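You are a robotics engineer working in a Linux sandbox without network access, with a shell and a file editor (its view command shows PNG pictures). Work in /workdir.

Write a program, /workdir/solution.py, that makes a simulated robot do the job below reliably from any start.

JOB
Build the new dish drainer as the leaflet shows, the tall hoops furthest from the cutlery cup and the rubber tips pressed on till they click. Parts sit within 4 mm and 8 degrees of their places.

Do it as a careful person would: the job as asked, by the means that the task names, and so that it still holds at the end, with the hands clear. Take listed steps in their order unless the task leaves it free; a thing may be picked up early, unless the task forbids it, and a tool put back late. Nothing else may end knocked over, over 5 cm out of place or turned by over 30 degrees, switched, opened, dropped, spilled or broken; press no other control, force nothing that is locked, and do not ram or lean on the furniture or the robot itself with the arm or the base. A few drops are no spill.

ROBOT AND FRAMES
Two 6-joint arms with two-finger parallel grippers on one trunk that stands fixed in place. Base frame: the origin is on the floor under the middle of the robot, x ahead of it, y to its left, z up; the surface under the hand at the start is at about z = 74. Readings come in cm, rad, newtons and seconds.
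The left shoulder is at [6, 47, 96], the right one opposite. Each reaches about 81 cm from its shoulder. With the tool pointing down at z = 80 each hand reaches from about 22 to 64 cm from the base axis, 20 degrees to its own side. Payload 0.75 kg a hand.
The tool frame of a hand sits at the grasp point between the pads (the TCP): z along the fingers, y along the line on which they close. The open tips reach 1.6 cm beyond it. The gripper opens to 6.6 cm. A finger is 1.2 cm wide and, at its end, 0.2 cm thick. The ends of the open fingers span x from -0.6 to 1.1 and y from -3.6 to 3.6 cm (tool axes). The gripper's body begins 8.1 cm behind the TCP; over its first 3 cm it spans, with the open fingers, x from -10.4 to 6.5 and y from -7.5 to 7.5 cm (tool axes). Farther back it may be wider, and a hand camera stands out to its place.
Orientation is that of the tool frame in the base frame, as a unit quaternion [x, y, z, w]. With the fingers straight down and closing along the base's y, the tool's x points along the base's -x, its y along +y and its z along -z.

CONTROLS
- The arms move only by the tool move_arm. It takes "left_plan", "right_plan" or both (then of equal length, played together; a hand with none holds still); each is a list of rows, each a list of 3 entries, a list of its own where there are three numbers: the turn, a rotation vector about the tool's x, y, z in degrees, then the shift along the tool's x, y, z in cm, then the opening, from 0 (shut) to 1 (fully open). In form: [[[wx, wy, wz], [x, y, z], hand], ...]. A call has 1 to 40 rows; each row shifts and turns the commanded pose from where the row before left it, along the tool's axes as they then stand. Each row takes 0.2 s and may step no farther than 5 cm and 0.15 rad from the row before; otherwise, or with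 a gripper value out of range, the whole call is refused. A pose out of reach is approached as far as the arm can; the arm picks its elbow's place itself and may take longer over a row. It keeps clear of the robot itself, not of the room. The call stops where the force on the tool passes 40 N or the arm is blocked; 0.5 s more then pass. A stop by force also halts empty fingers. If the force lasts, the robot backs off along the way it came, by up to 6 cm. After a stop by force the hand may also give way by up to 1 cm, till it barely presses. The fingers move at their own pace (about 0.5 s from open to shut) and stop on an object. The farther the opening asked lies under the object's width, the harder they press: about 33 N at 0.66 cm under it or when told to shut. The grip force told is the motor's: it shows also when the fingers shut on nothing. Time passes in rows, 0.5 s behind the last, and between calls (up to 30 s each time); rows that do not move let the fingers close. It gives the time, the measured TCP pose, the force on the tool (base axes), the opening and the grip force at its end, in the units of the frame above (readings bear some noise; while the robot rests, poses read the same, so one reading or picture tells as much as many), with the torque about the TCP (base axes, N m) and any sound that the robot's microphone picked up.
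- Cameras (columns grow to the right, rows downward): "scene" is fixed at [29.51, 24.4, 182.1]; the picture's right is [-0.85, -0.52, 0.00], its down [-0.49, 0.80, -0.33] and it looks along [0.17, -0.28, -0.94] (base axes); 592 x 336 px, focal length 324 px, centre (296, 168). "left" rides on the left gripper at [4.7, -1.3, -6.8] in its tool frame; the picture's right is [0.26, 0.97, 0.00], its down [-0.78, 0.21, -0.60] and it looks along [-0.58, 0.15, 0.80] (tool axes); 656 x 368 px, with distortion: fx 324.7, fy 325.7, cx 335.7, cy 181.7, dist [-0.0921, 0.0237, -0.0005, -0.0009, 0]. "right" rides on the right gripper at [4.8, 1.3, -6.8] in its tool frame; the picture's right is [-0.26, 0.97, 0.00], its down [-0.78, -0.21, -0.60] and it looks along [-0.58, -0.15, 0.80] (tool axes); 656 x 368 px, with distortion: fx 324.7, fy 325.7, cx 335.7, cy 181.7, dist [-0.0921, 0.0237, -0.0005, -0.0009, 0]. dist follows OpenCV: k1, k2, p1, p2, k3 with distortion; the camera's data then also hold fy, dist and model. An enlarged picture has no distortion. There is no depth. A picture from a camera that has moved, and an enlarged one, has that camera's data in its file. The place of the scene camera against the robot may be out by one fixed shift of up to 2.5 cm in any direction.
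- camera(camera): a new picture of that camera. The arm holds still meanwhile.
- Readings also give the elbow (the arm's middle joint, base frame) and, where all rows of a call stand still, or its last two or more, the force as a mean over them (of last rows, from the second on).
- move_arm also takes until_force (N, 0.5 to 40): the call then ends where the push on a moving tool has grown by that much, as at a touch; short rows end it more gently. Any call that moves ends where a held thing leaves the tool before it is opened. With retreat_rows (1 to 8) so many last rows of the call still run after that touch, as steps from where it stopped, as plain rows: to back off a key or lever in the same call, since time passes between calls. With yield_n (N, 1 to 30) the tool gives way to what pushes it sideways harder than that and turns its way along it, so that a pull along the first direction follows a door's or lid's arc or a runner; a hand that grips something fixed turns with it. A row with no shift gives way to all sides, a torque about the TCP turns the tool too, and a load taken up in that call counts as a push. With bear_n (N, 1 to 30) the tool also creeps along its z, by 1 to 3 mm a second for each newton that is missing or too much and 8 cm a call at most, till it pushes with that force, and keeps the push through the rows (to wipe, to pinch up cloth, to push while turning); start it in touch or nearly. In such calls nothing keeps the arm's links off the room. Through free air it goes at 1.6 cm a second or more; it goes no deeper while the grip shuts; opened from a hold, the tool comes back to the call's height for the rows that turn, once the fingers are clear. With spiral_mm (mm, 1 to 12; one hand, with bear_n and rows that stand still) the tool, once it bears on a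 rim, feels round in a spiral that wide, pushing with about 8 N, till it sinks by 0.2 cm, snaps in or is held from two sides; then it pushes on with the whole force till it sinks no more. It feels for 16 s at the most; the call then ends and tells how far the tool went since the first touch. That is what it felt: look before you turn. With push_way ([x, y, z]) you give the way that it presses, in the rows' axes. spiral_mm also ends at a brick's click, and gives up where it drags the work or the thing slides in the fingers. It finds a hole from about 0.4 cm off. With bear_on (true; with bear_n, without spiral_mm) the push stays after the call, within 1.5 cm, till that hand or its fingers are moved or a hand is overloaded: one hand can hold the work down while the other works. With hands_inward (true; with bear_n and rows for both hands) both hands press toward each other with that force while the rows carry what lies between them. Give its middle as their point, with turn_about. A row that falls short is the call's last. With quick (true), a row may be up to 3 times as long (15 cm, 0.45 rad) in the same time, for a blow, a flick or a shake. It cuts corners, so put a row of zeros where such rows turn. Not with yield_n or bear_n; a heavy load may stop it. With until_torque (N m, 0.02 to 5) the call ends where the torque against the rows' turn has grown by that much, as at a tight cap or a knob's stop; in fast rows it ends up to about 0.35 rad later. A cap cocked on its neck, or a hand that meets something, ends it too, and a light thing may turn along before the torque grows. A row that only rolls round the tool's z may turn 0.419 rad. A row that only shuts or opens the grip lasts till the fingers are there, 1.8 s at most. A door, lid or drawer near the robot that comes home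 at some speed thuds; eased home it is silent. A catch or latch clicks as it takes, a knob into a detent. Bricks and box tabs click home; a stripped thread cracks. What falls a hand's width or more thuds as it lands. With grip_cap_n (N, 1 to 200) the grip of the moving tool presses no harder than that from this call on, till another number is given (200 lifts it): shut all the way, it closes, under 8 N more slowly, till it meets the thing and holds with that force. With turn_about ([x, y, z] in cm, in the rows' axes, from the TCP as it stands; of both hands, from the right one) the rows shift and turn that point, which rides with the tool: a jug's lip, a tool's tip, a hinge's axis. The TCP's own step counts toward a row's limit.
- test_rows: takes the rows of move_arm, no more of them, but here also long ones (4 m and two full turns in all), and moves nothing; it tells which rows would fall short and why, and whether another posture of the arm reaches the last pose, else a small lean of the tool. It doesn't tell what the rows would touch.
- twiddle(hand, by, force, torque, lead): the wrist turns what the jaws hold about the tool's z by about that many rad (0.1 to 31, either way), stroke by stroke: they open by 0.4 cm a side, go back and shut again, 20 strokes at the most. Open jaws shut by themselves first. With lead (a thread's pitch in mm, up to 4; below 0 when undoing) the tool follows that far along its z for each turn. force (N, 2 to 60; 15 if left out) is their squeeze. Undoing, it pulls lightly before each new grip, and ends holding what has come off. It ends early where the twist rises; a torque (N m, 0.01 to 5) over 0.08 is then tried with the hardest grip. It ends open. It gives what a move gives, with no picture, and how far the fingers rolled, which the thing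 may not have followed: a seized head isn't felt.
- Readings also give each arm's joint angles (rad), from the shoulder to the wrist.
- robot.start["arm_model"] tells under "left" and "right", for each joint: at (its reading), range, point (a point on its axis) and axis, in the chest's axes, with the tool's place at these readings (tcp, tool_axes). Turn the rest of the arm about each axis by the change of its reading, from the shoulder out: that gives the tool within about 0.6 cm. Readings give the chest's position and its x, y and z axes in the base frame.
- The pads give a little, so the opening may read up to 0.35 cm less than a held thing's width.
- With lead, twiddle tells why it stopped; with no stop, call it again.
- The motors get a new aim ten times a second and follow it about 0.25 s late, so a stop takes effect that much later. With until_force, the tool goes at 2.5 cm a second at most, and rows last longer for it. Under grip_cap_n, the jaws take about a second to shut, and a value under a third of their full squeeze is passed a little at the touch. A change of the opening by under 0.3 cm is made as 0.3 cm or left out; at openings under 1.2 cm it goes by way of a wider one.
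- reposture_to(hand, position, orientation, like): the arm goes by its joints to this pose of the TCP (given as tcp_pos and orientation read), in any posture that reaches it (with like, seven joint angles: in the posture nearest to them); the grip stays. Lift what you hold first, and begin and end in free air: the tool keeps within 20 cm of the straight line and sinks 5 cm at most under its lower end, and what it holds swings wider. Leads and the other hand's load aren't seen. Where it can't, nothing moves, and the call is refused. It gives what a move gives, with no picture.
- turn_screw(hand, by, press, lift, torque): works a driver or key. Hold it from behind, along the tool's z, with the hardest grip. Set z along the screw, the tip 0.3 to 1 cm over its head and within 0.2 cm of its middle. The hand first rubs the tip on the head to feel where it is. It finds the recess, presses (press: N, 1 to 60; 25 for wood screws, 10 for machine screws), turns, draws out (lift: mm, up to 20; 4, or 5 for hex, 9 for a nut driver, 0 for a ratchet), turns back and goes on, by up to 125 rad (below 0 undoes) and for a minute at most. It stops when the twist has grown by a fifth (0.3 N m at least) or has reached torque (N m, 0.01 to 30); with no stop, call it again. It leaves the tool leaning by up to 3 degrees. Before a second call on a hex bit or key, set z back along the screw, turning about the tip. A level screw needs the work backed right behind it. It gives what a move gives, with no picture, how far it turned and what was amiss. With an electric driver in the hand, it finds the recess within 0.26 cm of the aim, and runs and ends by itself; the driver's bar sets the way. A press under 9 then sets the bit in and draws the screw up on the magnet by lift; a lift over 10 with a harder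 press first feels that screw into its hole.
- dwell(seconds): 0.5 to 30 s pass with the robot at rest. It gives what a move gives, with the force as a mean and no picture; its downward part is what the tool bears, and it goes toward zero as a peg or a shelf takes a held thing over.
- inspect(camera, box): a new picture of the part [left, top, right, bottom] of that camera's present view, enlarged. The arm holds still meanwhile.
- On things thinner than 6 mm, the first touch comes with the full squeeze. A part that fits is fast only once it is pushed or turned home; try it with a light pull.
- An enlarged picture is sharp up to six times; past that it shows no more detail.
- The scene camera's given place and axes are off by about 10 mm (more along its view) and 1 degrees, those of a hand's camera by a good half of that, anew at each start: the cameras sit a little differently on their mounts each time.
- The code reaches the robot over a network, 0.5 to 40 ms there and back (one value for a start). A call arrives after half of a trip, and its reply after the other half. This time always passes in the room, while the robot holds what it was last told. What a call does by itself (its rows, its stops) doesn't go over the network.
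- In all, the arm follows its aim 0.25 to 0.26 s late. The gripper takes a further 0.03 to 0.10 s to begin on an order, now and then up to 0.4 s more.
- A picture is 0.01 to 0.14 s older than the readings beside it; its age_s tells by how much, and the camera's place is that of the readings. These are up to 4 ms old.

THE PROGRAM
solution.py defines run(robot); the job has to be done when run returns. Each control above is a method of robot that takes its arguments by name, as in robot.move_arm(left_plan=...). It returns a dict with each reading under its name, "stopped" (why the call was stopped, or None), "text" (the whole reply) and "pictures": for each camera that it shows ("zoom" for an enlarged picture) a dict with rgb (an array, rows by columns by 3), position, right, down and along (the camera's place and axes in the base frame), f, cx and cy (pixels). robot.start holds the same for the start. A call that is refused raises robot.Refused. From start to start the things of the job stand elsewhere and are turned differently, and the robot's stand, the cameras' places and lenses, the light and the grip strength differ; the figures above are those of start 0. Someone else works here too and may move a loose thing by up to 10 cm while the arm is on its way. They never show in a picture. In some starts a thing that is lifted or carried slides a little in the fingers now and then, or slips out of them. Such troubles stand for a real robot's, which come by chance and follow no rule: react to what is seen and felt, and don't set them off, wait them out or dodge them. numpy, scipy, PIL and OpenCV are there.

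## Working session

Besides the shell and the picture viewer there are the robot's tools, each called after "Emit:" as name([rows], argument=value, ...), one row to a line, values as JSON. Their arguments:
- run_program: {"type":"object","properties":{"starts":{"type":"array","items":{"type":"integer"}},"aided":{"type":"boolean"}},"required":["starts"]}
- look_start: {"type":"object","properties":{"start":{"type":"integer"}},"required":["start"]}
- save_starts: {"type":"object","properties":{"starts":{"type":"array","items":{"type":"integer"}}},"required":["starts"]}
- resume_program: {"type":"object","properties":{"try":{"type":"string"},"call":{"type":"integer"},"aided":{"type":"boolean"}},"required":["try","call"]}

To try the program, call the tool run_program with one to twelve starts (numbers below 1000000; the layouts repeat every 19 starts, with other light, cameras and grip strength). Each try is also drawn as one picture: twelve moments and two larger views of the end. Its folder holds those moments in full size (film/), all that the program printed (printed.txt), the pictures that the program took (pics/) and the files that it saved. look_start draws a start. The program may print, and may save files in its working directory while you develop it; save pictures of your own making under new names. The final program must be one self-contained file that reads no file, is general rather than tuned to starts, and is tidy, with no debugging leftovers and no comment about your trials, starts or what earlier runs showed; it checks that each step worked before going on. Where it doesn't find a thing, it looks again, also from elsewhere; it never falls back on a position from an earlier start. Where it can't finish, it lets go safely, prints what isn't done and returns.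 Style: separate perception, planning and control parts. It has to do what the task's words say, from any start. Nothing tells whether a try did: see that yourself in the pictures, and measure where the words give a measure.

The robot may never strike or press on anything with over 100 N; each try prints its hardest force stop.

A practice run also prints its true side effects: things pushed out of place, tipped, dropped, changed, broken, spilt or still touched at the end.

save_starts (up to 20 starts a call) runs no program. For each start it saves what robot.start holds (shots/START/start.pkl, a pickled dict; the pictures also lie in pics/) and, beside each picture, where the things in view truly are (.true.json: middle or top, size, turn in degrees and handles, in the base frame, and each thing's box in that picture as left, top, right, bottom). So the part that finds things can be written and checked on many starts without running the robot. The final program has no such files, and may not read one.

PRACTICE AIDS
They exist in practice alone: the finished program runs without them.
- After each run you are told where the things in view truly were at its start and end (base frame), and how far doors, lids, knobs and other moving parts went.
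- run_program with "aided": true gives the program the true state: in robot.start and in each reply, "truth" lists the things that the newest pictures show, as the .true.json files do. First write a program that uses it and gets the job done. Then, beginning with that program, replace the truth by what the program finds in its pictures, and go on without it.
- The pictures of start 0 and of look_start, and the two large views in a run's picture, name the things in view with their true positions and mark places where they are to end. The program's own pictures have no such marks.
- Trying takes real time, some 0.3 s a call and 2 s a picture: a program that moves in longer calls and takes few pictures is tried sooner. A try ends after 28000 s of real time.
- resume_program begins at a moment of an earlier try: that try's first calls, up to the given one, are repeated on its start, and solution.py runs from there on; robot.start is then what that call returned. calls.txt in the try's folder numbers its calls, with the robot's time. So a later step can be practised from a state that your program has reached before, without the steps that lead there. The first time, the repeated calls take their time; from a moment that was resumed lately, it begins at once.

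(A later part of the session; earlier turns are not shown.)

```bash
cd /workdir; for f in src/00* src/10* src/15* src/20* src/25* src/30*; do echo "#### $f"; cat $f; done
```

```text
#### src/00_head.py
"""Builds the dish drainer with two arms, in the order of its leaflet.

Lengths are in cm and angles in rad; poses are 4 x 4 matrices in the base frame.
"""
import collections
import copy
import functools
import itertools

import cv2
import numpy as np
from scipy import ndimage
from scipy.optimize import least_squares
from scipy.spatial import ConvexHull, cKDTree
from scipy.spatial.transform import Rotation

HANDS = ("left", "right")
OTHER = {"left": "right", "right": "left"}
SIDE = {"left": -1, "right": 1}
X, Y, Z = np.eye(3)
FULL_OPENING = 6.6


class Trouble(Exception):
    """A step did not come out as it should."""


class Lost(Trouble):
    """A part is not where it was thought to be."""

    def __init__(self, part):
        super().__init__(f"the {part.kind.name} is not where it was")
        self.part = part
#### src/10_geometry.py
# ======================================================================================
# Geometry
# ======================================================================================
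def pose(rotation=None, position=None):
    result = np.eye(4)
    if rotation is not None:
        result[:3, :3] = rotation
    if position is not None:
        result[:3, 3] = position
    return result


def inverse(frame):
    return pose(frame[:3, :3].T, -frame[:3, :3].T @ frame[:3, 3])


def apply(frame, points):
    return np.asarray(points, float) @ frame[:3, :3].T + frame[:3, 3]


def shifted(frame, shift):
    return pose(frame[:3, :3], frame[:3, 3] + shift)


def backed(tool, distance):
    return shifted(tool, -distance * tool[:3, 2])


def rotation(vector):
    return cv2.Rodrigues(np.asarray(vector, float))[0]


def rotation_vector(matrix):
    return Rotation.from_matrix(matrix).as_rotvec()


def rot_x(angle):
    c, s = np.cos(angle), np.sin(angle)
    return np.array([[1.0, 0, 0], [0, c, -s], [0, s, c]])


def rot_y(angle):
    c, s = np.cos(angle), np.sin(angle)
    return np.array([[c, 0, s], [0, 1.0, 0], [-s, 0, c]])


def rot_z(angle):
    c, s = np.cos(angle), np.sin(angle)
    return np.array([[c, -s, 0], [s, c, 0], [0, 0, 1.0]])


def unit(vector):
    vector = np.asarray(vector, float)
    return vector / np.maximum(np.linalg.norm(vector, axis=-1, keepdims=True), 1e-12)


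def cross(a, b):
    return np.array([a[1] * b[2] - a[2] * b[1], a[2] * b[0] - a[0] * b[2], a[0] * b[1] - a[1] * b[0]])


def axes(z_axis, y_axis):
    """The rotation with this z axis and a y axis as near to the given one as can be."""
    z_axis = unit(z_axis)
    y_axis = unit(y_axis - z_axis * np.dot(y_axis, z_axis))
    return np.column_stack([cross(y_axis, z_axis), y_axis, z_axis])


def nudged(frame, step):
    """The frame turned by step[:3] and shifted by step[3:6], both in its own axes."""
    return frame @ pose(rotation(step[:3]), step[3:6])


def between(start, end, share):
    turn = rotation_vector(start[:3, :3].T @ end[:3, :3])
    return pose(start[:3, :3] @ rotation(turn * share), start[:3, 3] + (end[:3, 3] - start[:3, 3]) * share)


def gap(a, b):
    """Distance and angle between two poses."""
    cosine = (np.trace(a[:3, :3].T @ b[:3, :3]) - 1) / 2
    return np.linalg.norm(a[:3, 3] - b[:3, 3]), np.arccos(np.clip(cosine, -1, 1))


def heading(frame):
    return np.arctan2(frame[1, 0], frame[0, 0])


def lean(frame):
    return np.arccos(np.clip(frame[2, 2], -1, 1))


def wrapped(angle, period=2 * np.pi):
    return (angle + period / 2) % period - period / 2


def bearing(azimuth, tilt):
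    """The direction that leans by tilt from straight down toward this azimuth."""
    return np.array([np.cos(azimuth) * np.sin(tilt), np.sin(azimuth) * np.sin(tilt), -np.cos(tilt)])
#### src/15_body.py
def block(low, high):
    return np.array(list(itertools.product(*zip(low, high))), float)


def lathe(profile, sides=24):
    """The corners of a round piece about z with these (radius, height) pairs."""
    angles = np.arange(sides) * 2 * np.pi / sides
    return np.array([[r * np.cos(a), r * np.sin(a), z] for r, z in profile for a in angles])


def rod(start, end, radius, sides=12):
    along = np.subtract(end, start)
    return apply(pose(axes(along, Y), start), lathe([(radius, 0), (radius, np.linalg.norm(along))], sides))


def tub(levels, corner):
    """The corners of a piece with round upright edges and these (length, width, height) levels."""
    ring = lathe([(corner, 0)], 16) @ rot_z(np.pi / 16).T
    return np.vstack([ring + np.sign(ring) * [length / 2 - corner, width / 2 - corner, 0] + [0, 0, z]
                      for length, width, z in levels])


class Body:
    """A rigid thing made of convex pieces, each given by its material and its corners."""

    def __init__(self, pieces, spacing=0.4, hollow=False):
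        self.materials = [material for material, _ in pieces]
        self.pieces = [corners for _, corners in pieces]
        self.corners = np.vstack(self.pieces)
        ends = np.cumsum([len(corners) for corners in self.pieces])
        self.spans = [slice(end - len(corners), end) for end, corners in zip(ends, self.pieces)]
        self.low, self.high = self.corners.min(axis=0), self.corners.max(axis=0)
        self.middle, self.box = (self.low + self.high) / 2, block(self.low, self.high)
        self.spacing, self.hollow = spacing, hollow

    def faces(self):
        """The planes of all pieces, and the index at which each piece's planes begin."""
        planes = [np.unique(ConvexHull(corners).equations.round(4), axis=0) for corners in self.pieces]
        return np.vstack(planes), np.cumsum([0] + [len(group) for group in planes[:-1]])

    def cloud(self):
        """Points spread over the surface."""
        points = []
        for corners in self.pieces:
            hull = ConvexHull(corners)
            for (a, b, c), plane in zip(corners[hull.simplices], hull.equations):
                if not (self.hollow and plane[2] > 0.9):
                    count = int(max(np.linalg.norm([b - a, c - a, c - b], axis=1)) / self.spacing * 1.5) + 1
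                    i, j = np.nonzero(np.add.outer(np.arange(count + 1), np.arange(count + 1)) <= count)
                    points.append(a + np.outer(i / count, b - a) + np.outer(j / count, c - a))
        points = np.vstack(points)
        return points[np.unique(np.floor(points / self.spacing), axis=0, return_index=True)[1]]

    def core(self):
        """For each material, some points spread through the inside."""
        points = np.random.default_rng(0).uniform(self.low, self.high, (12000, 3))
        planes, firsts = self.faces
        depths = np.maximum.reduceat(planes[:, :3] @ points.T + planes[:, 3:], firsts)
        inside = depths.min(axis=0) < -0.12
        points, materials = points[inside], np.array(self.materials)[depths.argmin(axis=0)[inside]]
        chosen = np.sort(np.unique(np.floor((points - self.low) / 0.9), axis=0, return_index=True)[1])[:48]
        return {material: points[chosen][materials[chosen] == material] for material in set(materials[chosen])}

    def distances(self, points):
        """A lower bound of each point's distance from the body; below zero inside it."""
        planes, firsts = self.faces
        return np.maximum.reduceat(planes[:, :3] @ points.T + planes[:, 3:], firsts).min(axis=0)

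    def clearance(self, frame, points, enough):
        """How far these points stay from the body at this pose, up to enough."""
        local = (points - frame[:3, 3]) @ frame[:3, :3]
        local = local[np.all(abs(local - self.middle) < self.high - self.middle + enough, axis=1)]
        return self.distances(local).min(initial=enough)
#### src/20_kit.py
# ======================================================================================
# The kit. The deck's x runs along it toward the cup; each part has its origin at its foot.
# ======================================================================================
TABLE_Z = 74.0
TRAY_FLOOR, DECK_FLOOR = 0.4, 1.4
HOOP_PITCH, HOOP_SPAN, HANDLE_SPAN = 2.6, 9.0, 11.0
SOCKETS = np.array(
    [[-12.5 + HOOP_PITCH * i, -4.0 + s * HOOP_SPAN / 2, 2.9, 0.335, 0.7] for i in range(8) for s in (-1, 1)]
    + [[16.0 * end, s * HANDLE_SPAN / 2, 2.9, 0.335, 0.7] for end in (-1, 1) for s in (-1, 1)]
    + [[-10.98 + 7.495 * i, 8.18, 3.0, 0.75, 1.1] for i in range(3)])


def arch(span, height, corner):
    """The pieces of a wire bent into two legs and a bar."""
    side = [[span / 2, 0, 0]] + [[span / 2 - corner * (1 - np.cos(a)), 0, height - corner * (1 - np.sin(a))]
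                                 for a in np.linspace(0, np.pi / 2, 5)]
    line = np.array(side + [[-x, y, z] for x, y, z in side[::-1]])
    return [("black", rod(a, b, 0.275)) for a, b in zip(line, line[1:])]


# Turns: how many turns about its upright axis leave a part alike. Depth: how far it goes into its place.
# Stands: whether it may be set down on the table.
Kind = collections.namedtuple("Kind", "name turns depth stands body")
HANDLE = Kind("handle", 2, 1.6, False,
              Body(arch(HANDLE_SPAN, 5.15, 1.0) + [("beech", rod([-4.17, 0, 5.15], [4.17, 0, 5.15], 0.8, 24))]))
TALL_HOOP = Kind("tall hoop", 2, 1.6, False, Body(arch(HOOP_SPAN, 9.5, 2.0)))
LOW_HOOP = Kind("low hoop", 2, 1.6, False, Body(arch(HOOP_SPAN, 6.0, 2.0)))
POST = Kind("post", 24, 1.6, False,
            Body([("beech", lathe([(0.68, 0), (0.68, 11.0)])), ("beech", lathe([(0.43, 11.0), (0.43, 12.05)]))]))
TIP = Kind("tip", 24, 1.1, True, Body([("teal", lathe([(0.93, 0), (0.93, 1.62), (0.62, 2.0)]))]))
DISH = Kind("sponge dish", 2, 0.9, True, Body([("black", tub([(6.6, 5.2, 0), (7.0, 5.6, 2.5)], 0.6))], hollow=True))
CUP = Kind("cup", 2, 1.2, True, Body([("black", tub([(10.65, 5.25, 0), (11.0, 5.6, 7.85)], 0.6))], hollow=True))
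DIVIDER = Kind("divider", 2, 7.6, False, Body([("teal", np.vstack(
    [block((-x, -0.18, z), (x, 0.18, z)) for x, z in [(2.4, 0), (2.4, 7.65), (1.54, 9.62), (1.25, 9.82)]]))]))
CUP_SEAT, DISH_SEAT = (11.03, -4.5), (11.03, 6.8)


def frame_walls(seat, length, top):
    half = np.array([3.18, length / 2])
    return [("deck", block((*(seat + low), DECK_FLOOR), (*(seat + high), top)))
            for side in (-1, 1) for way in np.eye(2)
            for low, high in [(-half * (1 - way) + side * way * (half - 0.33), half * (1 - way) + side * way * half)]]


DECK = Body([("deck", lathe([(r, DECK_FLOOR), (r, 3.0)], 12) + [u, v, 0]) for u, v, _, _, r in SOCKETS]
            + frame_walls(CUP_SEAT, 11.75, 2.6) + frame_walls(DISH_SEAT, 7.7, 2.25))
HOLES = Body([("hole", lathe([(r, z)]) + [u, v, 0]) for u, v, z, r, _ in SOCKETS])
DECK_PLATE = Body([("deck", block((-17.5, -12, 0), (17.5, 12, DECK_FLOOR)))])
LEAFLET = Body([("deck", np.vstack([block((-27, 14, 0), (27, 45, 0)), block((-27, 24, 32), (27, 45, 32))]))])

# Where the trays are looked for first: their middles against the deck, and what they should hold.
TRAYS = {"left": ((-34, -2.5), [HANDLE, TALL_HOOP, LOW_HOOP]), "right": ((31, -2), [CUP, DISH, DIVIDER, POST, TIP])}


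def holder_height(kind):
    """How much of a part's foot is hidden by what keeps it upright on its tray."""
    return 0.0 if kind.stands else 1.7


class Seat:
    """The place of one part, on the deck or on the part in another seat."""

    def __init__(self, kind, position, turn=np.pi / 2, base=None):
        self.kind, self.base, self.relative = kind, base, pose(rot_z(turn), position)
        self.part = None


def leaflet_steps():
    """All seats, in the order in which they are filled."""
    handles = [Seat(HANDLE, [u, 0, DECK_FLOOR]) for u in SOCKETS[16:20:2, 0]]
    hoops = [Seat(TALL_HOOP if k < 4 else LOW_HOOP, [u, -4.0, DECK_FLOOR]) for k, u in enumerate(SOCKETS[:16:2, 0])]
    posts = [Seat(POST, [u, v, DECK_FLOOR]) for u, v in SOCKETS[20:, :2]]
    tips = [Seat(TIP, [0, 0, 11.0], base=post) for post in posts]
    dish, cup = Seat(DISH, [*DISH_SEAT, DECK_FLOOR]), Seat(CUP, [*CUP_SEAT, DECK_FLOOR])
    return [*handles, *hoops, *posts, *tips, dish, cup, Seat(DIVIDER, [0, 0, 0.3], base=cup)]
#### src/25_robot_shape.py
# ======================================================================================
# The robot's own shape
# ======================================================================================
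# A finger's cross-sections: tool z, from x, to x, inner and outer face beyond the half opening.
FINGER = [(1.75, -0.45, 0.85, 0.0, 0.22), (-4.8, -3.15, 2.2, 0.55, 2.9), (-7.2, -2.4, 2.0, 0.6, 2.9)]
LINKS = [Body([("robot", block((-8, -4, -4), (4, 4, 33)))], 2.0),
         Body([("robot", block((-3, -4, -3), (3, 4, 32.5)))], 2.0),
         Body([("robot", block((-3, -3.5, -2.5), (4.5, 3.5, 7)))], 1.5)]


@functools.cache
def palm_body(hand):
    side = SIDE[hand]
    blocks = [((-3.1, -7.6, -9.8), (1.9, 7.6, -7.1)), ((-4.1, -2.4, -13.8), (3.0, 2.4, -8.4)),
              ((-12.5, -2.8, -14.5), (-4.0, 2.8, -9.3)), ((1.8, -0.2 * side, -9.4), (6.5, 2.8 * side, -6.8))]
    return Body([("robot", block(*corners)) for corners in blocks], 1.0)


@functools.cache
def _finger_body(tenths):
    pieces = []
    for side in (-1, 1):
        rings = [block((x0, side * (tenths / 20 + inner), z), (x1, side * (tenths / 20 + outer), z))
                 for z, x0, x1, inner, outer in FINGER]
        pieces += [np.vstack(rings), np.vstack([rings[1], block((1.5, rings[1][0, 1], -5.6), (2.7, rings[1][2, 1], -3.4))])]
    return Body([("robot", corners) for corners in pieces], 0.5)


def finger_body(opening):
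    return _finger_body(int(round(opening * 10)))


PLATFORM = Body([("robot", block((-25, -60, 60), (18, 60, 83.3)))]
                + [("robot", block((-4, y - 7, 83), (13, y + 7, 101))) for y in (-47, 47)])


def arm_things(hand, chain, q, opening):
    """The (body, pose) pairs of an arm at these readings, from the upper arm to the fingers."""
    tool = chain.tool(q)
    return [*zip(LINKS, chain.frames(q + chain.error[:6])), (palm_body(hand), tool), (finger_body(opening), tool)]
#### src/30_kinematics.py
# ======================================================================================
# Kinematics
# ======================================================================================
class Chain:
    """One arm's six joints: as the motors read them, and as they truly stand."""

    # How far the true arm may differ from the told one: joint offsets, shift and tilt of the base,
    # lengths of the upper arm and the forearm, and sag of four joints.
    SPREAD = np.r_[np.radians([2.0, 0.5, 0.5, 5.0, 1.5, 5.0]), [0.2] * 3, [0.005] * 2, [0.1] * 2, [0.005] * 4]

    def __init__(self, hand, start):
        model = start["arm_model"][hand]
        used = [0, 1, 3, 4, 5, 6]
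        points = np.array(model["point"])
        upper = points[3] - points[1]
        self.side = SIDE[hand]
        self.shoulder = np.round(np.array(start["chest position"]) + points[1], 1)
        self.upper = np.linalg.norm(upper)
        self.crank = np.arctan2(np.hypot(*upper[:2]), upper[2]) - model["at"][1]
        self.fore = round(np.linalg.norm(points[5] - points[3]), 1)
        self.hand = round(np.linalg.norm(model["tcp"] - points[5]), 1)
        self.limits = np.array(model["range"])[used]
        self.limits[[2, 4], 0] = self.crank + 0.2, 0.2
        self.error = np.zeros(len(self.SPREAD))

    def frames(self, q, longer=(0.0, 0.0)):
        """Upper arm, forearm, wrist and tool frames at these angles; each has its z along the link."""
        s = self.side
        base = rot_z(s * q[0])
        upper = base @ rot_y(q[1] + self.crank)
        fore = base @ rot_y(q[1] + q[2])
        rolled = fore @ rot_z(s * q[3])
        wrist = rolled @ rot_y(q[4])
        elbow_at = self.shoulder + upper[:, 2] * (self.upper + longer[0])
        wrist_at = elbow_at + fore[:, 2] * (self.fore + longer[1])
        return (pose(upper, self.shoulder), pose(rolled, elbow_at), pose(wrist, wrist_at),
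                pose(wrist @ rot_z(s * q[5]), wrist_at + wrist[:, 2] * self.hand))

    def forward(self, q):
        return self.frames(q)[3]

    def solve(self, tools):
        """The elbow-up angles that give these tool poses; a pose that is too far gets a stretched arm."""
        wrist = tools[..., :3, 3] - self.hand * tools[..., :3, 2] - self.shoulder
        reach, height = np.hypot(wrist[..., 0], wrist[..., 1]), wrist[..., 2]
        bend = np.arccos(np.clip((reach ** 2 + height ** 2 - self.upper ** 2 - self.fore ** 2)
                                 / (2 * self.upper * self.fore), -1, 1))
        rise = np.arctan2(reach, height) - np.arctan2(self.fore * np.sin(bend), self.upper + self.fore * np.cos(bend))
        azimuth = np.arctan2(wrist[..., 1], wrist[..., 0])
        forearm = Rotation.from_euler("ZY", np.c_[np.ravel(azimuth), np.ravel(rise + bend)]).as_matrix()
        m = forearm.reshape(azimuth.shape + (3, 3)).swapaxes(-1, -2) @ tools[..., :3, :3]
        return np.stack([self.side * azimuth, rise - self.crank, bend + self.crank,
                         self.side * np.arctan2(m[..., 1, 2], m[..., 0, 2]), np.arccos(np.clip(m[..., 2, 2], -1, 1)),
                         self.side * np.arctan2(m[..., 2, 1], -m[..., 2, 0])], axis=-1)

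    def jacobian(self, q):
        """Shift (rows 0 to 2) and turn (rows 3 to 5) of the tool for each joint, in base axes."""
        upper, fore, wrist, tool = self.frames(q)
        joints = [(self.side * Z, upper), (upper[:3, 1], upper), (upper[:3, 1], fore),
                  (self.side * fore[:3, 2], wrist), (wrist[:3, 1], wrist), (self.side * wrist[:3, 2], wrist)]
        return np.array([np.r_[cross(axis, tool[:3, 3] - at[:3, 3]), axis] for axis, at in joints]).T

    def room(self, q):
        """How far these readings stay from the joints' stops and from stretched postures."""
        return np.minimum(q - self.limits[:, 0], self.limits[:, 1] - q).min(axis=-1)

    def load(self, q):
        """How the arm's weight bears on each joint; about 1 with the links beyond it level."""
        s, c = np.sin(q[1] + q[2]), np.cos(q[1] + q[2])
        hand = np.sin(q[4]) * np.cos(q[3]) * c + np.cos(q[4]) * s
        return np.array([0, np.sin(q[1] + self.crank) + 0.7 * s + 0.15 * hand, s + 0.2 * hand,
                         -np.sin(q[4]) * np.sin(q[3]) * s, np.cos(q[4]) * np.cos(q[3]) * s + np.sin(q[4]) * c, 0])

    def tool(self, q):
        """The true tool pose at these readings."""
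        error = self.error
        tool = self.frames(q + error[:6] + np.r_[0, error[13:], 0] * self.load(q), error[11:13])[3]
        tilt = rot_x(error[9]) @ rot_y(error[10])
        return pose(tilt @ tool[:3, :3], tilt @ (tool[:3, 3] - self.shoulder) + self.shoulder + error[6:9])

    def reach(self, tools):
        """Readings at which the tool has these poses to a few millimetres, wherever they leave room."""
        return wrapped(self.solve(tools) - self.error[:6])

    def exact(self, tool, q):
        """The readings near q at which the tool truly has this pose."""
        for _ in range(3):
            at = self.tool(q)
            miss = np.r_[tool[:3, 3] - at[:3, 3], rotation_vector(tool[:3, :3] @ at[:3, :3].T)]
            q = q + np.linalg.solve(self.jacobian(q + self.error[:6]), miss)
        return q
```

```bash
cd /workdir; for f in src/40* src/42* src/44* ; do echo "#### $f"; cat $f; done
```

```text
#### src/40_view.py
# ======================================================================================
# Perception: pictures and cameras
# ======================================================================================
# For each material: the mix of the colours' logarithms in which it stands out from what lies around it.
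TONES = {"black": (-0.5, -0.5, -0.5), "beech": (2.4, 0.0, -3.0), "teal": (-2.0, 2.0, 0.0), "hole": (-0.8, -0.8, -0.8)}
MATERIALS = [*TONES, "deck", "robot"]


class View:
    """A picture with its lens, and the joint readings of the hand that took it."""

    def __init__(self, picture, hand, q):
        self.hand, self.q = hand, q
        self.rgb = np.asarray(picture["rgb"])
        self.gray = self.rgb.astype(np.float32).mean(axis=2)
        self.size = np.array(self.gray.shape[::-1])
        self.focal = np.array([picture["f"], picture.get("fy") or picture["f"]], float)
        self.centre = np.array([picture["cx"], picture["cy"]]) - 0.5
        self.dist = None if picture.get("dist") is None else np.array(picture["dist"], float)
        self.pose, self.blockers, self.cover = None, [], None
        self.tones = {}

    def tone(self, material):
        if material not in self.tones:
            colours = np.log(cv2.GaussianBlur(self.rgb.astype(np.float32), (0, 0), 0.7) + 12)
            self.tones[material] = colours @ np.float32(TONES[material])
        return self.tones[material]

    def project(self, points, camera=None):
        """Pixels of these points; those beside or behind the camera land far outside."""
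        camera = self.pose if camera is None else camera
        local = (np.asarray(points, float) - camera[:3, 3]) @ camera[:3, :3]
        depth = np.maximum(local[..., 2], 1e-3)
        x, y = local[..., 0] / depth, local[..., 1] / depth
        if self.dist is not None:
            k1, k2, p1, p2, _ = self.dist
            r = np.minimum(x * x + y * y, 3.0)
            scale = 1 + k1 * r + k2 * r * r
            x, y = (x * (scale + 2 * p1 * np.clip(y, -2, 2)) + p2 * (r + 2 * np.minimum(x * x, 3)),
                    y * (scale + 2 * p2 * np.clip(x, -2, 2)) + p1 * (r + 2 * np.minimum(y * y, 3)))
        return np.clip(np.stack([x, y], axis=-1) * self.focal + self.centre, -9999, 9999)

    def depth(self, points):
        return (points - self.pose[:3, 3]) @ self.pose[:3, 2]

    def inside(self, pixels, border=0.0):
        return np.all((pixels >= border) & (pixels <= self.size - 1 - border), axis=-1)


def sample(image, pixels):
    """The image's values at these pixels."""
    flat = pixels.reshape(-1, 2).astype(np.float32)
    padded = np.zeros((-(-max(len(flat), 1) // 1024) * 1024, 2), np.float32)
    padded[:len(flat)] = flat
    values = cv2.remap(image, padded.reshape(-1, 1024, 2), None, cv2.INTER_LINEAR, borderMode=cv2.BORDER_REPLICATE)
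    return values.reshape((-1,) + image.shape[2:])[:len(flat)].reshape(pixels.shape[:-1] + image.shape[2:])


def camera_pose(picture):
    u, _, v = np.linalg.svd(np.column_stack([picture["right"], picture["down"], picture["along"]]))
    return pose(u @ v, picture["position"])


def tool_reading(reply, hand):
    return pose(Rotation.from_quat(reply[hand + "_orientation"]).as_matrix(), reply[hand + "_tcp_pos"])


def joint_reading(reply, hand, chain):
    """The joint angles, sharpened by the finer reading of the tool's pose."""
    q = np.delete(reply[hand + "_joint angles"], 2)
    told, at = tool_reading(reply, hand), chain.forward(q)
    miss = np.r_[told[:3, 3] - at[:3, 3], rotation_vector(told[:3, :3] @ at[:3, :3].T)]
    weight = np.array([1 / 0.012] * 3 + [1 / 0.0008] * 3)
    rows = np.vstack([chain.jacobian(q) * weight[:, None], np.eye(6) / 0.0007])
    return q + np.linalg.lstsq(rows, np.r_[miss * weight, np.zeros(6)], rcond=None)[0]


class HandCamera:
    """Takes the pictures of one hand's camera and knows how it sits on the tool."""

    def __init__(self, robot, hand, chain):
        self.robot, self.hand, self.chain = robot, hand, chain
        picture = robot.start["pictures"][hand]
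        q = joint_reading(robot.start, hand, chain)
        self.told_mount = inverse(chain.forward(q)) @ camera_pose(picture)
        self.error = np.zeros(6)
        self.lens = View(picture, hand, q)

    @property
    def mount(self):
        return nudged(self.told_mount, self.error)

    def place(self, view):
        view.pose = self.chain.tool(view.q) @ self.mount
        return view

    def _view(self, picture):
        q = self.chain.solve(camera_pose(picture) @ inverse(self.told_mount))
        return self.place(View(picture, self.hand, q))

    def preview(self, q):
        """A view without a picture of its own, as from readings q."""
        view = copy.copy(self.lens)
        view.q = q
        return self.place(view)

    def whole(self):
        return self._view(self.robot.camera(camera=self.hand)["pictures"][self.hand])

    def zoom(self, points, q, margin=8.0):
        """An enlarged picture that takes in these points, with the arm at readings q."""
        size = self.lens.size
        pixels = np.clip(self.lens.project(points, self.chain.tool(q) @ self.mount), 0, size)
        low, high = pixels.min(axis=0) - margin, pixels.max(axis=0) + margin
        span = size * np.clip(np.max((high - low) / size), 1 / 6, 1)
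        corner = np.clip((low + high - span) / 2, 0, size - span)
        box = [int(round(value)) for value in np.r_[corner, corner + span]]
        return self._view(self.robot.inspect(camera=self.hand, box=box)["pictures"]["zoom"])

    def aimed(self, target, distance, direction, up, pixel=(330, 80)):
        """The tool pose from which target shows at this pixel, seen along direction, the camera on its up side."""
        mount = self.mount
        ray = mount[:3, :3] @ unit(np.r_[(pixel - self.lens.centre) / self.lens.focal, 1])
        turn = axes(direction, cross(direction, up)) @ axes(ray, cross(ray, X)).T
        return pose(turn, target - distance * unit(direction) - turn @ mount[:3, 3])
#### src/42_calib.py
# ======================================================================================
# Perception: the deck's sockets, and the calibration of the arms on them
# ======================================================================================
def find_rings(view, height, middle, hidden=0, reach=32.0):
    """Places and pixels of light rings round dark holes at this height; so many tenths of each may be hidden."""
    step = 0.1
    xs, ys = np.meshgrid(np.arange(-reach, reach, step) + middle[0], np.arange(-reach, reach, step) + middle[1])
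    pixels = view.project(np.stack([xs, ys, np.full_like(xs, height)], axis=-1)).astype(np.float32)
    image = cv2.GaussianBlur(np.log(cv2.remap(view.gray, pixels, None, cv2.INTER_LINEAR) + 10), (0, 0), 0.7)
    response = np.zeros_like(image)
    for hole, wall in np.unique(SOCKETS[:, 3:], axis=0) / step:
        def around(radius):
            moves = [np.float32([[1, 0, radius * np.cos(a)], [0, 1, radius * np.sin(a)]])
                     for a in np.arange(10) * np.pi / 5]
            return np.array([cv2.warpAffine(image, m, image.shape[::-1]) for m in moves])
        rim = around((hole + wall) / 2)
        rise = np.sort(rim - around(hole / 2), axis=0)[hidden:]
        evenness = (rise[0] + rise.mean(axis=0)) / 2 - np.sort(rim, axis=0)[hidden:].std(axis=0)
        response = np.maximum(response, np.where(rise[0] > 0.03, evenness, 0))
    peaks = (response == cv2.dilate(response, np.ones((13, 13), np.uint8))) & (response > 0.12)
    peaks &= view.inside(pixels, 3)
    best = np.argsort(-response[peaks])[:60]
    return np.c_[xs[peaks], ys[peaks]][best], pixels[peaks][best].astype(float)


def fit_pattern(model, places, everything):
    """Where all points of the pattern lie if those in model lie at places, allowing for a slight perspective."""
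    ones, zeros = np.c_[model, np.ones(len(model))], np.zeros((len(model), 3))
    middle = places.mean(axis=0)
    x, y = (places - middle).T
    rows = np.vstack([np.c_[ones, zeros, -model * x[:, None]], np.c_[zeros, ones, -model * y[:, None]],
                      np.c_[np.zeros((2, 6)), np.eye(2) * 20]])
    warp = np.r_[np.linalg.lstsq(rows, np.r_[x, y, 0, 0], rcond=None)[0], 1].reshape(3, 3)
    mapped = np.c_[everything, np.ones(len(everything))] @ warp.T
    return mapped[:, :2] / mapped[:, 2:] + middle


def match_sockets(places):
    """Indices of the sockets and of their rings under the best placing of the deck's pattern, or None."""
    model = SOCKETS[:, :2]
    if len(places) < 8:
        return None
    tree, found, tried = cKDTree(places), [], set()
    steps = places[None] - places[:, None]
    for a, b in zip(*np.nonzero(abs(np.linalg.norm(steps, axis=2) / HOOP_PITCH - 1) < 0.25)):
        along = steps[a, b] / HOOP_PITCH
        miss, c = tree.query(places[a] + np.array([-along[1], along[0]]) * HOOP_SPAN)
        if miss > 2.2:
            continue
        for first in range(0, 14, 2):
            guess = (model - model[first]) @ np.array([along, steps[a, c] / HOOP_SPAN]) + places[a]
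            for tolerance in (0.7, 0.8, 0.6, 0.35):
                miss, ring = tree.query(guess)
                socket = np.nonzero(miss < tolerance)[0]
                ring = ring[socket]
                key = (tolerance, tuple(socket), tuple(ring))
                if len(set(ring)) < max(5, len(ring)) or np.ptp(model[socket, 1]) < 5 or key in tried:
                    break
                tried.add(key)
                guess = fit_pattern(model[socket], places[ring], model)
            else:
                found.append((len(socket) + np.sum(socket >= 16), socket, ring))
    if not found:
        return None
    score, socket, ring = max(found, key=lambda entry: entry[0])
    pairs = set(zip(socket, ring))
    rival = max([entry[0] for entry in found if len(pairs & set(zip(*entry[1:]))) < 3], default=0)
    return (socket, ring) if len(socket) >= 9 and score >= rival + 2 else None


def pattern_stay(sockets, places):
    """The x, y and turn of the deck if these sockets lie at these places."""
    flat = cv2.estimateAffinePartial2D(SOCKETS[sockets, :2], places, method=cv2.LMEDS)[0]
    return np.array([flat[0, 2], flat[1, 2], np.arctan2(flat[1, 0], flat[0, 0])])


def stay_pose(stay, height):
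    return pose(rot_z(stay[2]), [stay[0], stay[1], height])


def camera_from_points(view, guess, points, pixels):
    def misses(step):
        return np.r_[(view.project(points, nudged(guess, step)) - pixels).ravel(), step * 0.01]
    return nudged(guess, least_squares(misses, np.zeros(6), method="lm").x)


def socket_centres(view, camera, which):
    """Sub-pixel centres of those of these sockets that show a clean hole; camera is in the deck's frame."""
    angles = np.arange(20) * np.pi / 10
    ways = np.c_[np.cos(angles), np.sin(angles), np.zeros(20)]
    basis = np.c_[ways[:, :2], np.ones(20)]
    offsets = np.linspace(-0.2, 0.2, 21)
    image = cv2.GaussianBlur(view.gray, (0, 0), 0.6)
    kept, centres = [], []
    for index in which:
        centre, radius = SOCKETS[index, :3].copy(), SOCKETS[index, 3]
        for _ in range(3):
            pixels = view.project(centre + (radius + offsets)[None, :, None] * ways[:, None], camera)
            slope = ndimage.gaussian_filter1d(sample(image, pixels), 1.0, axis=1, order=1, mode="nearest")
            weight = np.maximum(slope - 0.5 * slope.max(axis=1, keepdims=True), 0) + 1e-9
            edge = weight @ offsets / weight.sum(axis=1)
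            fit = np.linalg.lstsq(basis, edge, rcond=None)[0]
            centre[:2] += fit[:2]
        clean = np.std(edge - basis @ fit) < 0.035 and abs(fit[2]) < 0.07 and slope.max(axis=1).min() > 0.4
        if clean and view.inside(pixels).all():
            kept.append(index)
            centres.append(view.project(centre, camera))
    return np.array(kept, int), np.array(centres).reshape(-1, 2)


class Sighting:
    """A camera's pose against the deck, and how sure each of its directions is."""

    def __init__(self, view, guess, points, pixels):
        self.hand, self.q, self.stay = view.hand, view.q, 0
        camera = camera_from_points(view, guess, points, pixels)
        at = view.project(points, camera)
        noise = 0.15 + 0.08 * view.focal[0] / 325
        slope = np.array([(view.project(points, nudged(camera, step)) - at).ravel() / 1e-5 / noise
                          for step in np.eye(6) * 1e-5]).T
        spread = np.linalg.inv(slope.T @ slope + np.eye(6) * 0.01) + np.diag([0.0004 ** 2] * 3 + [0.01 ** 2] * 3)
        sizes, ways = np.linalg.eigh(spread)
        self.back, self.weight = inverse(camera), (ways / np.sqrt(sizes)).T

    def miss(self, camera):
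        m = self.back @ camera
        return self.weight @ [(m[2, 1] - m[1, 2]) / 2, (m[0, 2] - m[2, 0]) / 2, (m[1, 0] - m[0, 1]) / 2, *m[:3, 3]]


class Calibration:
    """Joint offsets, camera mounts and the deck's pose, fitted to all sightings of the deck's sockets."""

    MOUNT_SPREAD = np.r_[np.radians([0.6] * 3), [0.5] * 3]

    def __init__(self, cameras):
        self.cameras = cameras
        self.sightings = []
        self.stays = []
        self.table = TABLE_Z

    @property
    def deck(self):
        return stay_pose(self.stays[-1], self.table)

    def count(self, hand):
        return sum(seen.hand == hand for seen in self.sightings)

    def add(self, view, middle):
        """Finds the sockets in a picture and fits anew. Tells whether they were found."""
        places, pixels = find_rings(view, self.table + SOCKETS[0, 2], middle)
        pairs = match_sockets(places)
        if pairs is None:
            return False
        sockets, rings = pairs
        stay = pattern_stay(sockets, places[rings])
        guess = inverse(stay_pose(stay, self.table)) @ view.pose
        camera = camera_from_points(view, guess, SOCKETS[sockets, :3], pixels[rings])
        sockets, centres = socket_centres(view, camera, range(len(SOCKETS)))
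        if len(sockets) < 6 or np.ptp(SOCKETS[sockets, 1]) < 5 or gap(guess, camera)[1] > 0.3:
            return False
        seen = Sighting(view, camera, SOCKETS[sockets, :3], centres)
        before, stays = self._pack(), list(self.stays)
        self.sightings.append(seen)
        for option in ([stays] if stays else []) + [stays + [stay]]:
            self._unpack(before)
            self.stays, seen.stay = option, len(option) - 1
            if self._fit() < 6:
                return True
        self.sightings.pop()
        self._unpack(before)
        return False

    def _pack(self):
        arms = [np.r_[camera.chain.error / Chain.SPREAD, camera.error / self.MOUNT_SPREAD]
                for camera in self.cameras.values()]
        return np.concatenate(arms + [[(self.table - TABLE_Z) / 0.3]] + self.stays)

    def _unpack(self, values):
        size = len(Chain.SPREAD) + 6
        for k, camera in enumerate(self.cameras.values()):
            camera.chain.error = values[size * k:size * k + size - 6] * Chain.SPREAD
            camera.error = values[size * k + size - 6:size * k + size] * self.MOUNT_SPREAD
        self.table = TABLE_Z + values[2 * size] * 0.3
        self.stays = list(values[2 * size + 1:].reshape(-1, 3))

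    def _relative(self, values):
        """Each sighting's camera pose in the deck's frame."""
        self._unpack(values)
        mounts = {hand: camera.mount for hand, camera in self.cameras.items()}
        decks = [inverse(stay_pose(stay, self.table)) for stay in self.stays]
        return [decks[seen.stay] @ self.cameras[seen.hand].chain.tool(seen.q) @ mounts[seen.hand]
                for seen in self.sightings]

    def _fit(self):
        """Fits all unknowns and gives the miss of the worst fitting picture, in units of its noise."""
        values = self._pack()
        bound = len(values) - 3 * len(self.stays)

        def residuals(at):
            misses = [seen.miss(camera) for seen, camera in zip(self.sightings, self._relative(at))]
            return np.concatenate(misses + [at[:bound]])

        for _ in range(5):
            at = residuals(values)
            slope = np.array([(residuals(values + step) - at) / 1e-5 for step in np.eye(len(values)) * 1e-5]).T
            step = np.linalg.lstsq(slope, -at, rcond=1e-9)[0]
            values = values + step
            if np.abs(slope @ step).max() < 0.3:
                break
        at = residuals(values)
        return max(np.abs(at[-bound:]).max() * 1.2, np.linalg.norm(at[:-bound].reshape(-1, 6), axis=1).max(initial=0))
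#### src/44_fit.py
# ======================================================================================
# Perception: fitting a body's outline to pictures
# ======================================================================================
def hulls(view, body, frame):
    """For each piece: its corners on the outline, as points and as pixels."""
    points = apply(frame, body.corners)
    pixels = view.project(points).astype(np.float32)
    for span in body.spans:
        order = cv2.convexHull(pixels[span], returnPoints=False)[:, 0] + span.start
        yield points[order], pixels[order]


def covered(view, things):
    """The view with pictures of the depth and the material of its blockers and of these (body, pose) pairs."""
    shapes = []
    for body, frame in [*view.blockers, *things]:
        local = apply(inverse(view.pose) @ frame, body.corners)
        if local[:, 2].max() < 1:
            continue
        pixels = view.project(np.c_[local[:, :2], np.maximum(local[:, 2], 0.5)], np.eye(4))
        if np.all(pixels.max(axis=0) > 0) and np.all(pixels.min(axis=0) < view.size):
            pixels, firsts = pixels.round().astype(np.int32), [span.start for span in body.spans]
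            depths = np.add.reduceat(local[:, 2], firsts) / np.diff([*firsts, len(local)])
            shapes += [(depth, MATERIALS.index(material), pixels[span])
                       for depth, span, material in zip(depths, body.spans, body.materials) if depth > 0]
    view.cover = np.empty((*view.size[::-1], 2), np.float32)
    cv2.rectangle(view.cover, (0, 0), view.size.tolist(), (1e3, -1), cv2.FILLED)
    for depth, material, pixels in sorted(shapes, key=lambda shape: -shape[0]):
        cv2.fillConvexPoly(view.cover, cv2.convexHull(pixels), (float(depth), material))
    return view


def lookup(image, pixels):
    column, row = np.moveaxis(np.clip(pixels.round().astype(int), 0, np.subtract(image.shape[1::-1], 1)), -1, 0)
    return image[row, column]


# A body that is sought around guess. Spread tells how far it may be turned and shifted in the axes of pivot.
# Nothing of it shows below floor.
Subject = collections.namedtuple("Subject", "body guess pivot spread floor")


class Outline:
    """The part of a body's outline that shows in one view."""

    SPACING = 0.3

    def __init__(self, view, body, frame, floor):
        self.view = view
        points, normals, kinds, mask = [], [], [], np.zeros(view.size[::-1], np.uint8)
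        for material, (corners, pixels) in zip(body.materials, hulls(view, body, frame)):
            cv2.fillConvexPoly(mask, (pixels * 16).astype(np.int32), 1, shift=4)
            corners, sides = np.vstack([corners, corners[:1]]), np.roll(pixels, -1, axis=0) - pixels
            way = np.r_[0, np.cumsum(np.linalg.norm(np.diff(corners, axis=0), axis=1))]
            at = np.arange(self.SPACING / 2, way[-1], self.SPACING)
            points.append(np.column_stack([np.interp(at, way, column) for column in corners.T]))
            normals.append(unit(sides[np.searchsorted(way, at) - 1] @ [[0, -1], [1, 0]]))
            kinds += [MATERIALS.index(material)] * len(at)
        points, normals, kinds = np.vstack(points), np.vstack(normals), np.array(kinds, int)
        pixels, depth = view.project(points), np.maximum(view.depth(points), 1)
        across = normals * (view.focal[0] / depth)[:, None]
        keep = view.inside(pixels, 2) & (points[:, 2] > floor) & (depth > 3)
        keep &= lookup(mask, pixels + normals * 1.5 + across * 0.05) == 0
        for offset in (0.12, 0.3) if body is HOLES else (-0.15, 0.0, 0.15, 0.3):
            near, material = lookup(view.cover, pixels + across * offset).T
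            keep &= (near > depth + 0.5) & (material != kinds) & (material != MATERIALS.index("robot"))
        self.points, self.normals, self.across = points[keep], normals[keep], across[keep]
        self.pixels, self.kinds = pixels[keep], kinds[keep]

    def tones(self, offsets):
        """The picture's tones on lines across the outline."""
        tones = np.zeros((len(self.kinds), len(offsets)), np.float32)
        for kind in set(self.kinds):
            chosen = self.kinds == kind
            lines = self.pixels[chosen, None] + self.across[chosen, None] * offsets[:, None]
            tones[chosen] = sample(self.view.tone(MATERIALS[kind]), lines)
        return tones

    def slopes(self, pivot):
        """How far each outline point moves outward as the body turns and shifts in the axes of pivot."""
        rays = self.view.pose[:3, :2] @ self.normals.T
        sight = unit(self.points - self.view.pose[:3, 3])
        along = self.view.pose[:3, 2]
        outward = (rays.T - along * (np.sum(rays.T * sight, axis=1) / (sight @ along))[:, None]) @ pivot[:3, :3]
        return np.c_[np.cross(apply(inverse(pivot), self.points), outward), outward]


def edge_strength(tones, width):
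    """From 0 to 1: how clearly the tone falls outward over this many steps."""
    fall = -ndimage.gaussian_filter1d(tones, width, axis=1, order=1, mode="nearest") * width * 2.5
    return np.tanh(np.maximum(fall, 0))


def doubt(subject, covariance):
    """The standard deviation of the corners of a subject's box, given that of its turn and shift."""
    arms = apply(inverse(subject.pivot) @ subject.guess, subject.body.box)
    slopes = np.concatenate([np.cross(np.eye(3), arms[:, None]), np.broadcast_to(np.eye(3), (8, 3, 3))], axis=1)
    slopes = slopes @ subject.pivot[:3, :3].T * [1, 1, 0.6]
    return np.sqrt(np.einsum("nik,ij,njk", slopes, covariance, slopes) / 8)


class Fit:
    """The pose of a subject that best explains some covered views. Quality is the share of its outline that was met."""

    STEP, FEWEST = 0.025, 12

    def __init__(self, views, subject):
        self.views, self.subject, self.spread = views, subject, np.asarray(subject.spread, float)
        self.step, self.count, self.quality, self.doubt = np.zeros(6), 0, 0.0, np.inf
        if self._search() and self._refine(0.2) and self._refine(0.1):
            self._refine(0.06)

    @property
    def pose(self):
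        return nudged(self.subject.pivot, self.step) @ inverse(self.subject.pivot) @ self.subject.guess

    def _measure(self, reach):
        subject, offsets = self.subject, np.arange(-round(reach / self.STEP), round(reach / self.STEP) + 1) * self.STEP
        self.outlines = [Outline(view, subject.body, self.pose, subject.floor) for view in self.views]
        self.count = sum(len(outline.points) for outline in self.outlines)
        pivot = shifted(subject.pivot, subject.pivot[:3, :3] @ self.step[3:])
        return (offsets, np.vstack([outline.tones(offsets) for outline in self.outlines]),
                np.vstack([outline.slopes(pivot) for outline in self.outlines]))

    def _search(self):
        """Tries many poses, closer and closer round the best."""
        subject = self.subject
        size = np.linalg.norm(apply(inverse(subject.pivot) @ subject.guess, subject.body.corners), axis=1).max()
        _, tones, slopes = self._measure(min(0.4 + 2.5 * (self.spread[:3].max() * size + self.spread[3:].max()), 3.5))
        if self.count < self.FEWEST:
            return False
        chosen = np.unique(np.linspace(0, self.count - 1, 220).astype(int))
        tones, slopes = tones[chosen], (slopes[chosen] * self.spread / self.STEP).astype(np.float32)
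        random, last = np.random.default_rng(0), tones.shape[1] - 1
        tries = random.normal(size=(2000, 6)) * random.uniform(0.2, 1.3, (2000, 1))
        for width in (8, 6, 4, 3, 2):
            strength = edge_strength(tones, width)
            places = np.clip((tries.astype(np.float32) @ slopes.T + (last + 1) / 2).astype(np.int32), 0, last)
            score = strength[np.arange(len(chosen)), places].mean(axis=1) - 0.004 * np.sum(tries ** 2, axis=1)
            best = tries[np.argsort(-score)[:25]]
            stride = np.linalg.cholesky(np.linalg.inv(slopes.T @ slopes / len(slopes) / width ** 2 + np.eye(6)))
            tries = np.vstack([best, np.repeat(best, 28, axis=0) + random.normal(size=(700, 6)) @ stride.T * 0.45])
        self.step = best[0] * self.spread
        return True

    def _refine(self, window):
        """Moves the outline onto the nearest edges within this distance."""
        offsets, tones, slopes = self._measure(window + 0.3)
        if self.count < self.FEWEST:
            self.quality = 0.0
            return False
        fall = -ndimage.gaussian_filter1d(tones, 1.6, axis=1, order=1, mode="nearest") * 4
        peak = np.argmax(np.tanh(fall) * np.exp(-0.5 * (offsets / window) ** 2), axis=1)
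        edges = offsets[peak]
        for _ in range(3):
            share = np.maximum(fall, 1e-6) ** 2 * np.exp(-0.5 * ((offsets - edges[:, None]) / 0.06) ** 2)
            edges = share @ offsets / share.sum(axis=1)
        strength = np.tanh(np.maximum(fall[np.arange(self.count), peak], 0) * 2)
        rows, change = np.c_[slopes, np.ones(self.count)], np.zeros(7)
        prior = np.diag(1 / np.r_[self.spread, 0.04] ** 2)
        for scale in (window, window / 2, 0.04, 0.04):
            weight = (strength / (1 + ((edges - rows @ change) / scale) ** 2)) ** 2 / 0.08 ** 2
            covariance = np.linalg.inv(rows.T * weight @ rows + prior)
            change = covariance @ (rows.T * weight @ edges - prior @ np.r_[self.step, 0])
        self.step = np.r_[rotation_vector(rotation(change[:3]) @ rotation(self.step[:3])), self.step[3:] + change[3:6]]
        self.matched = (abs(edges - rows @ change) < 0.08) & (strength > 0.45)
        self.quality, self.doubt = self.matched.mean(), doubt(self.subject, covariance[:6, :6])
        return True
```

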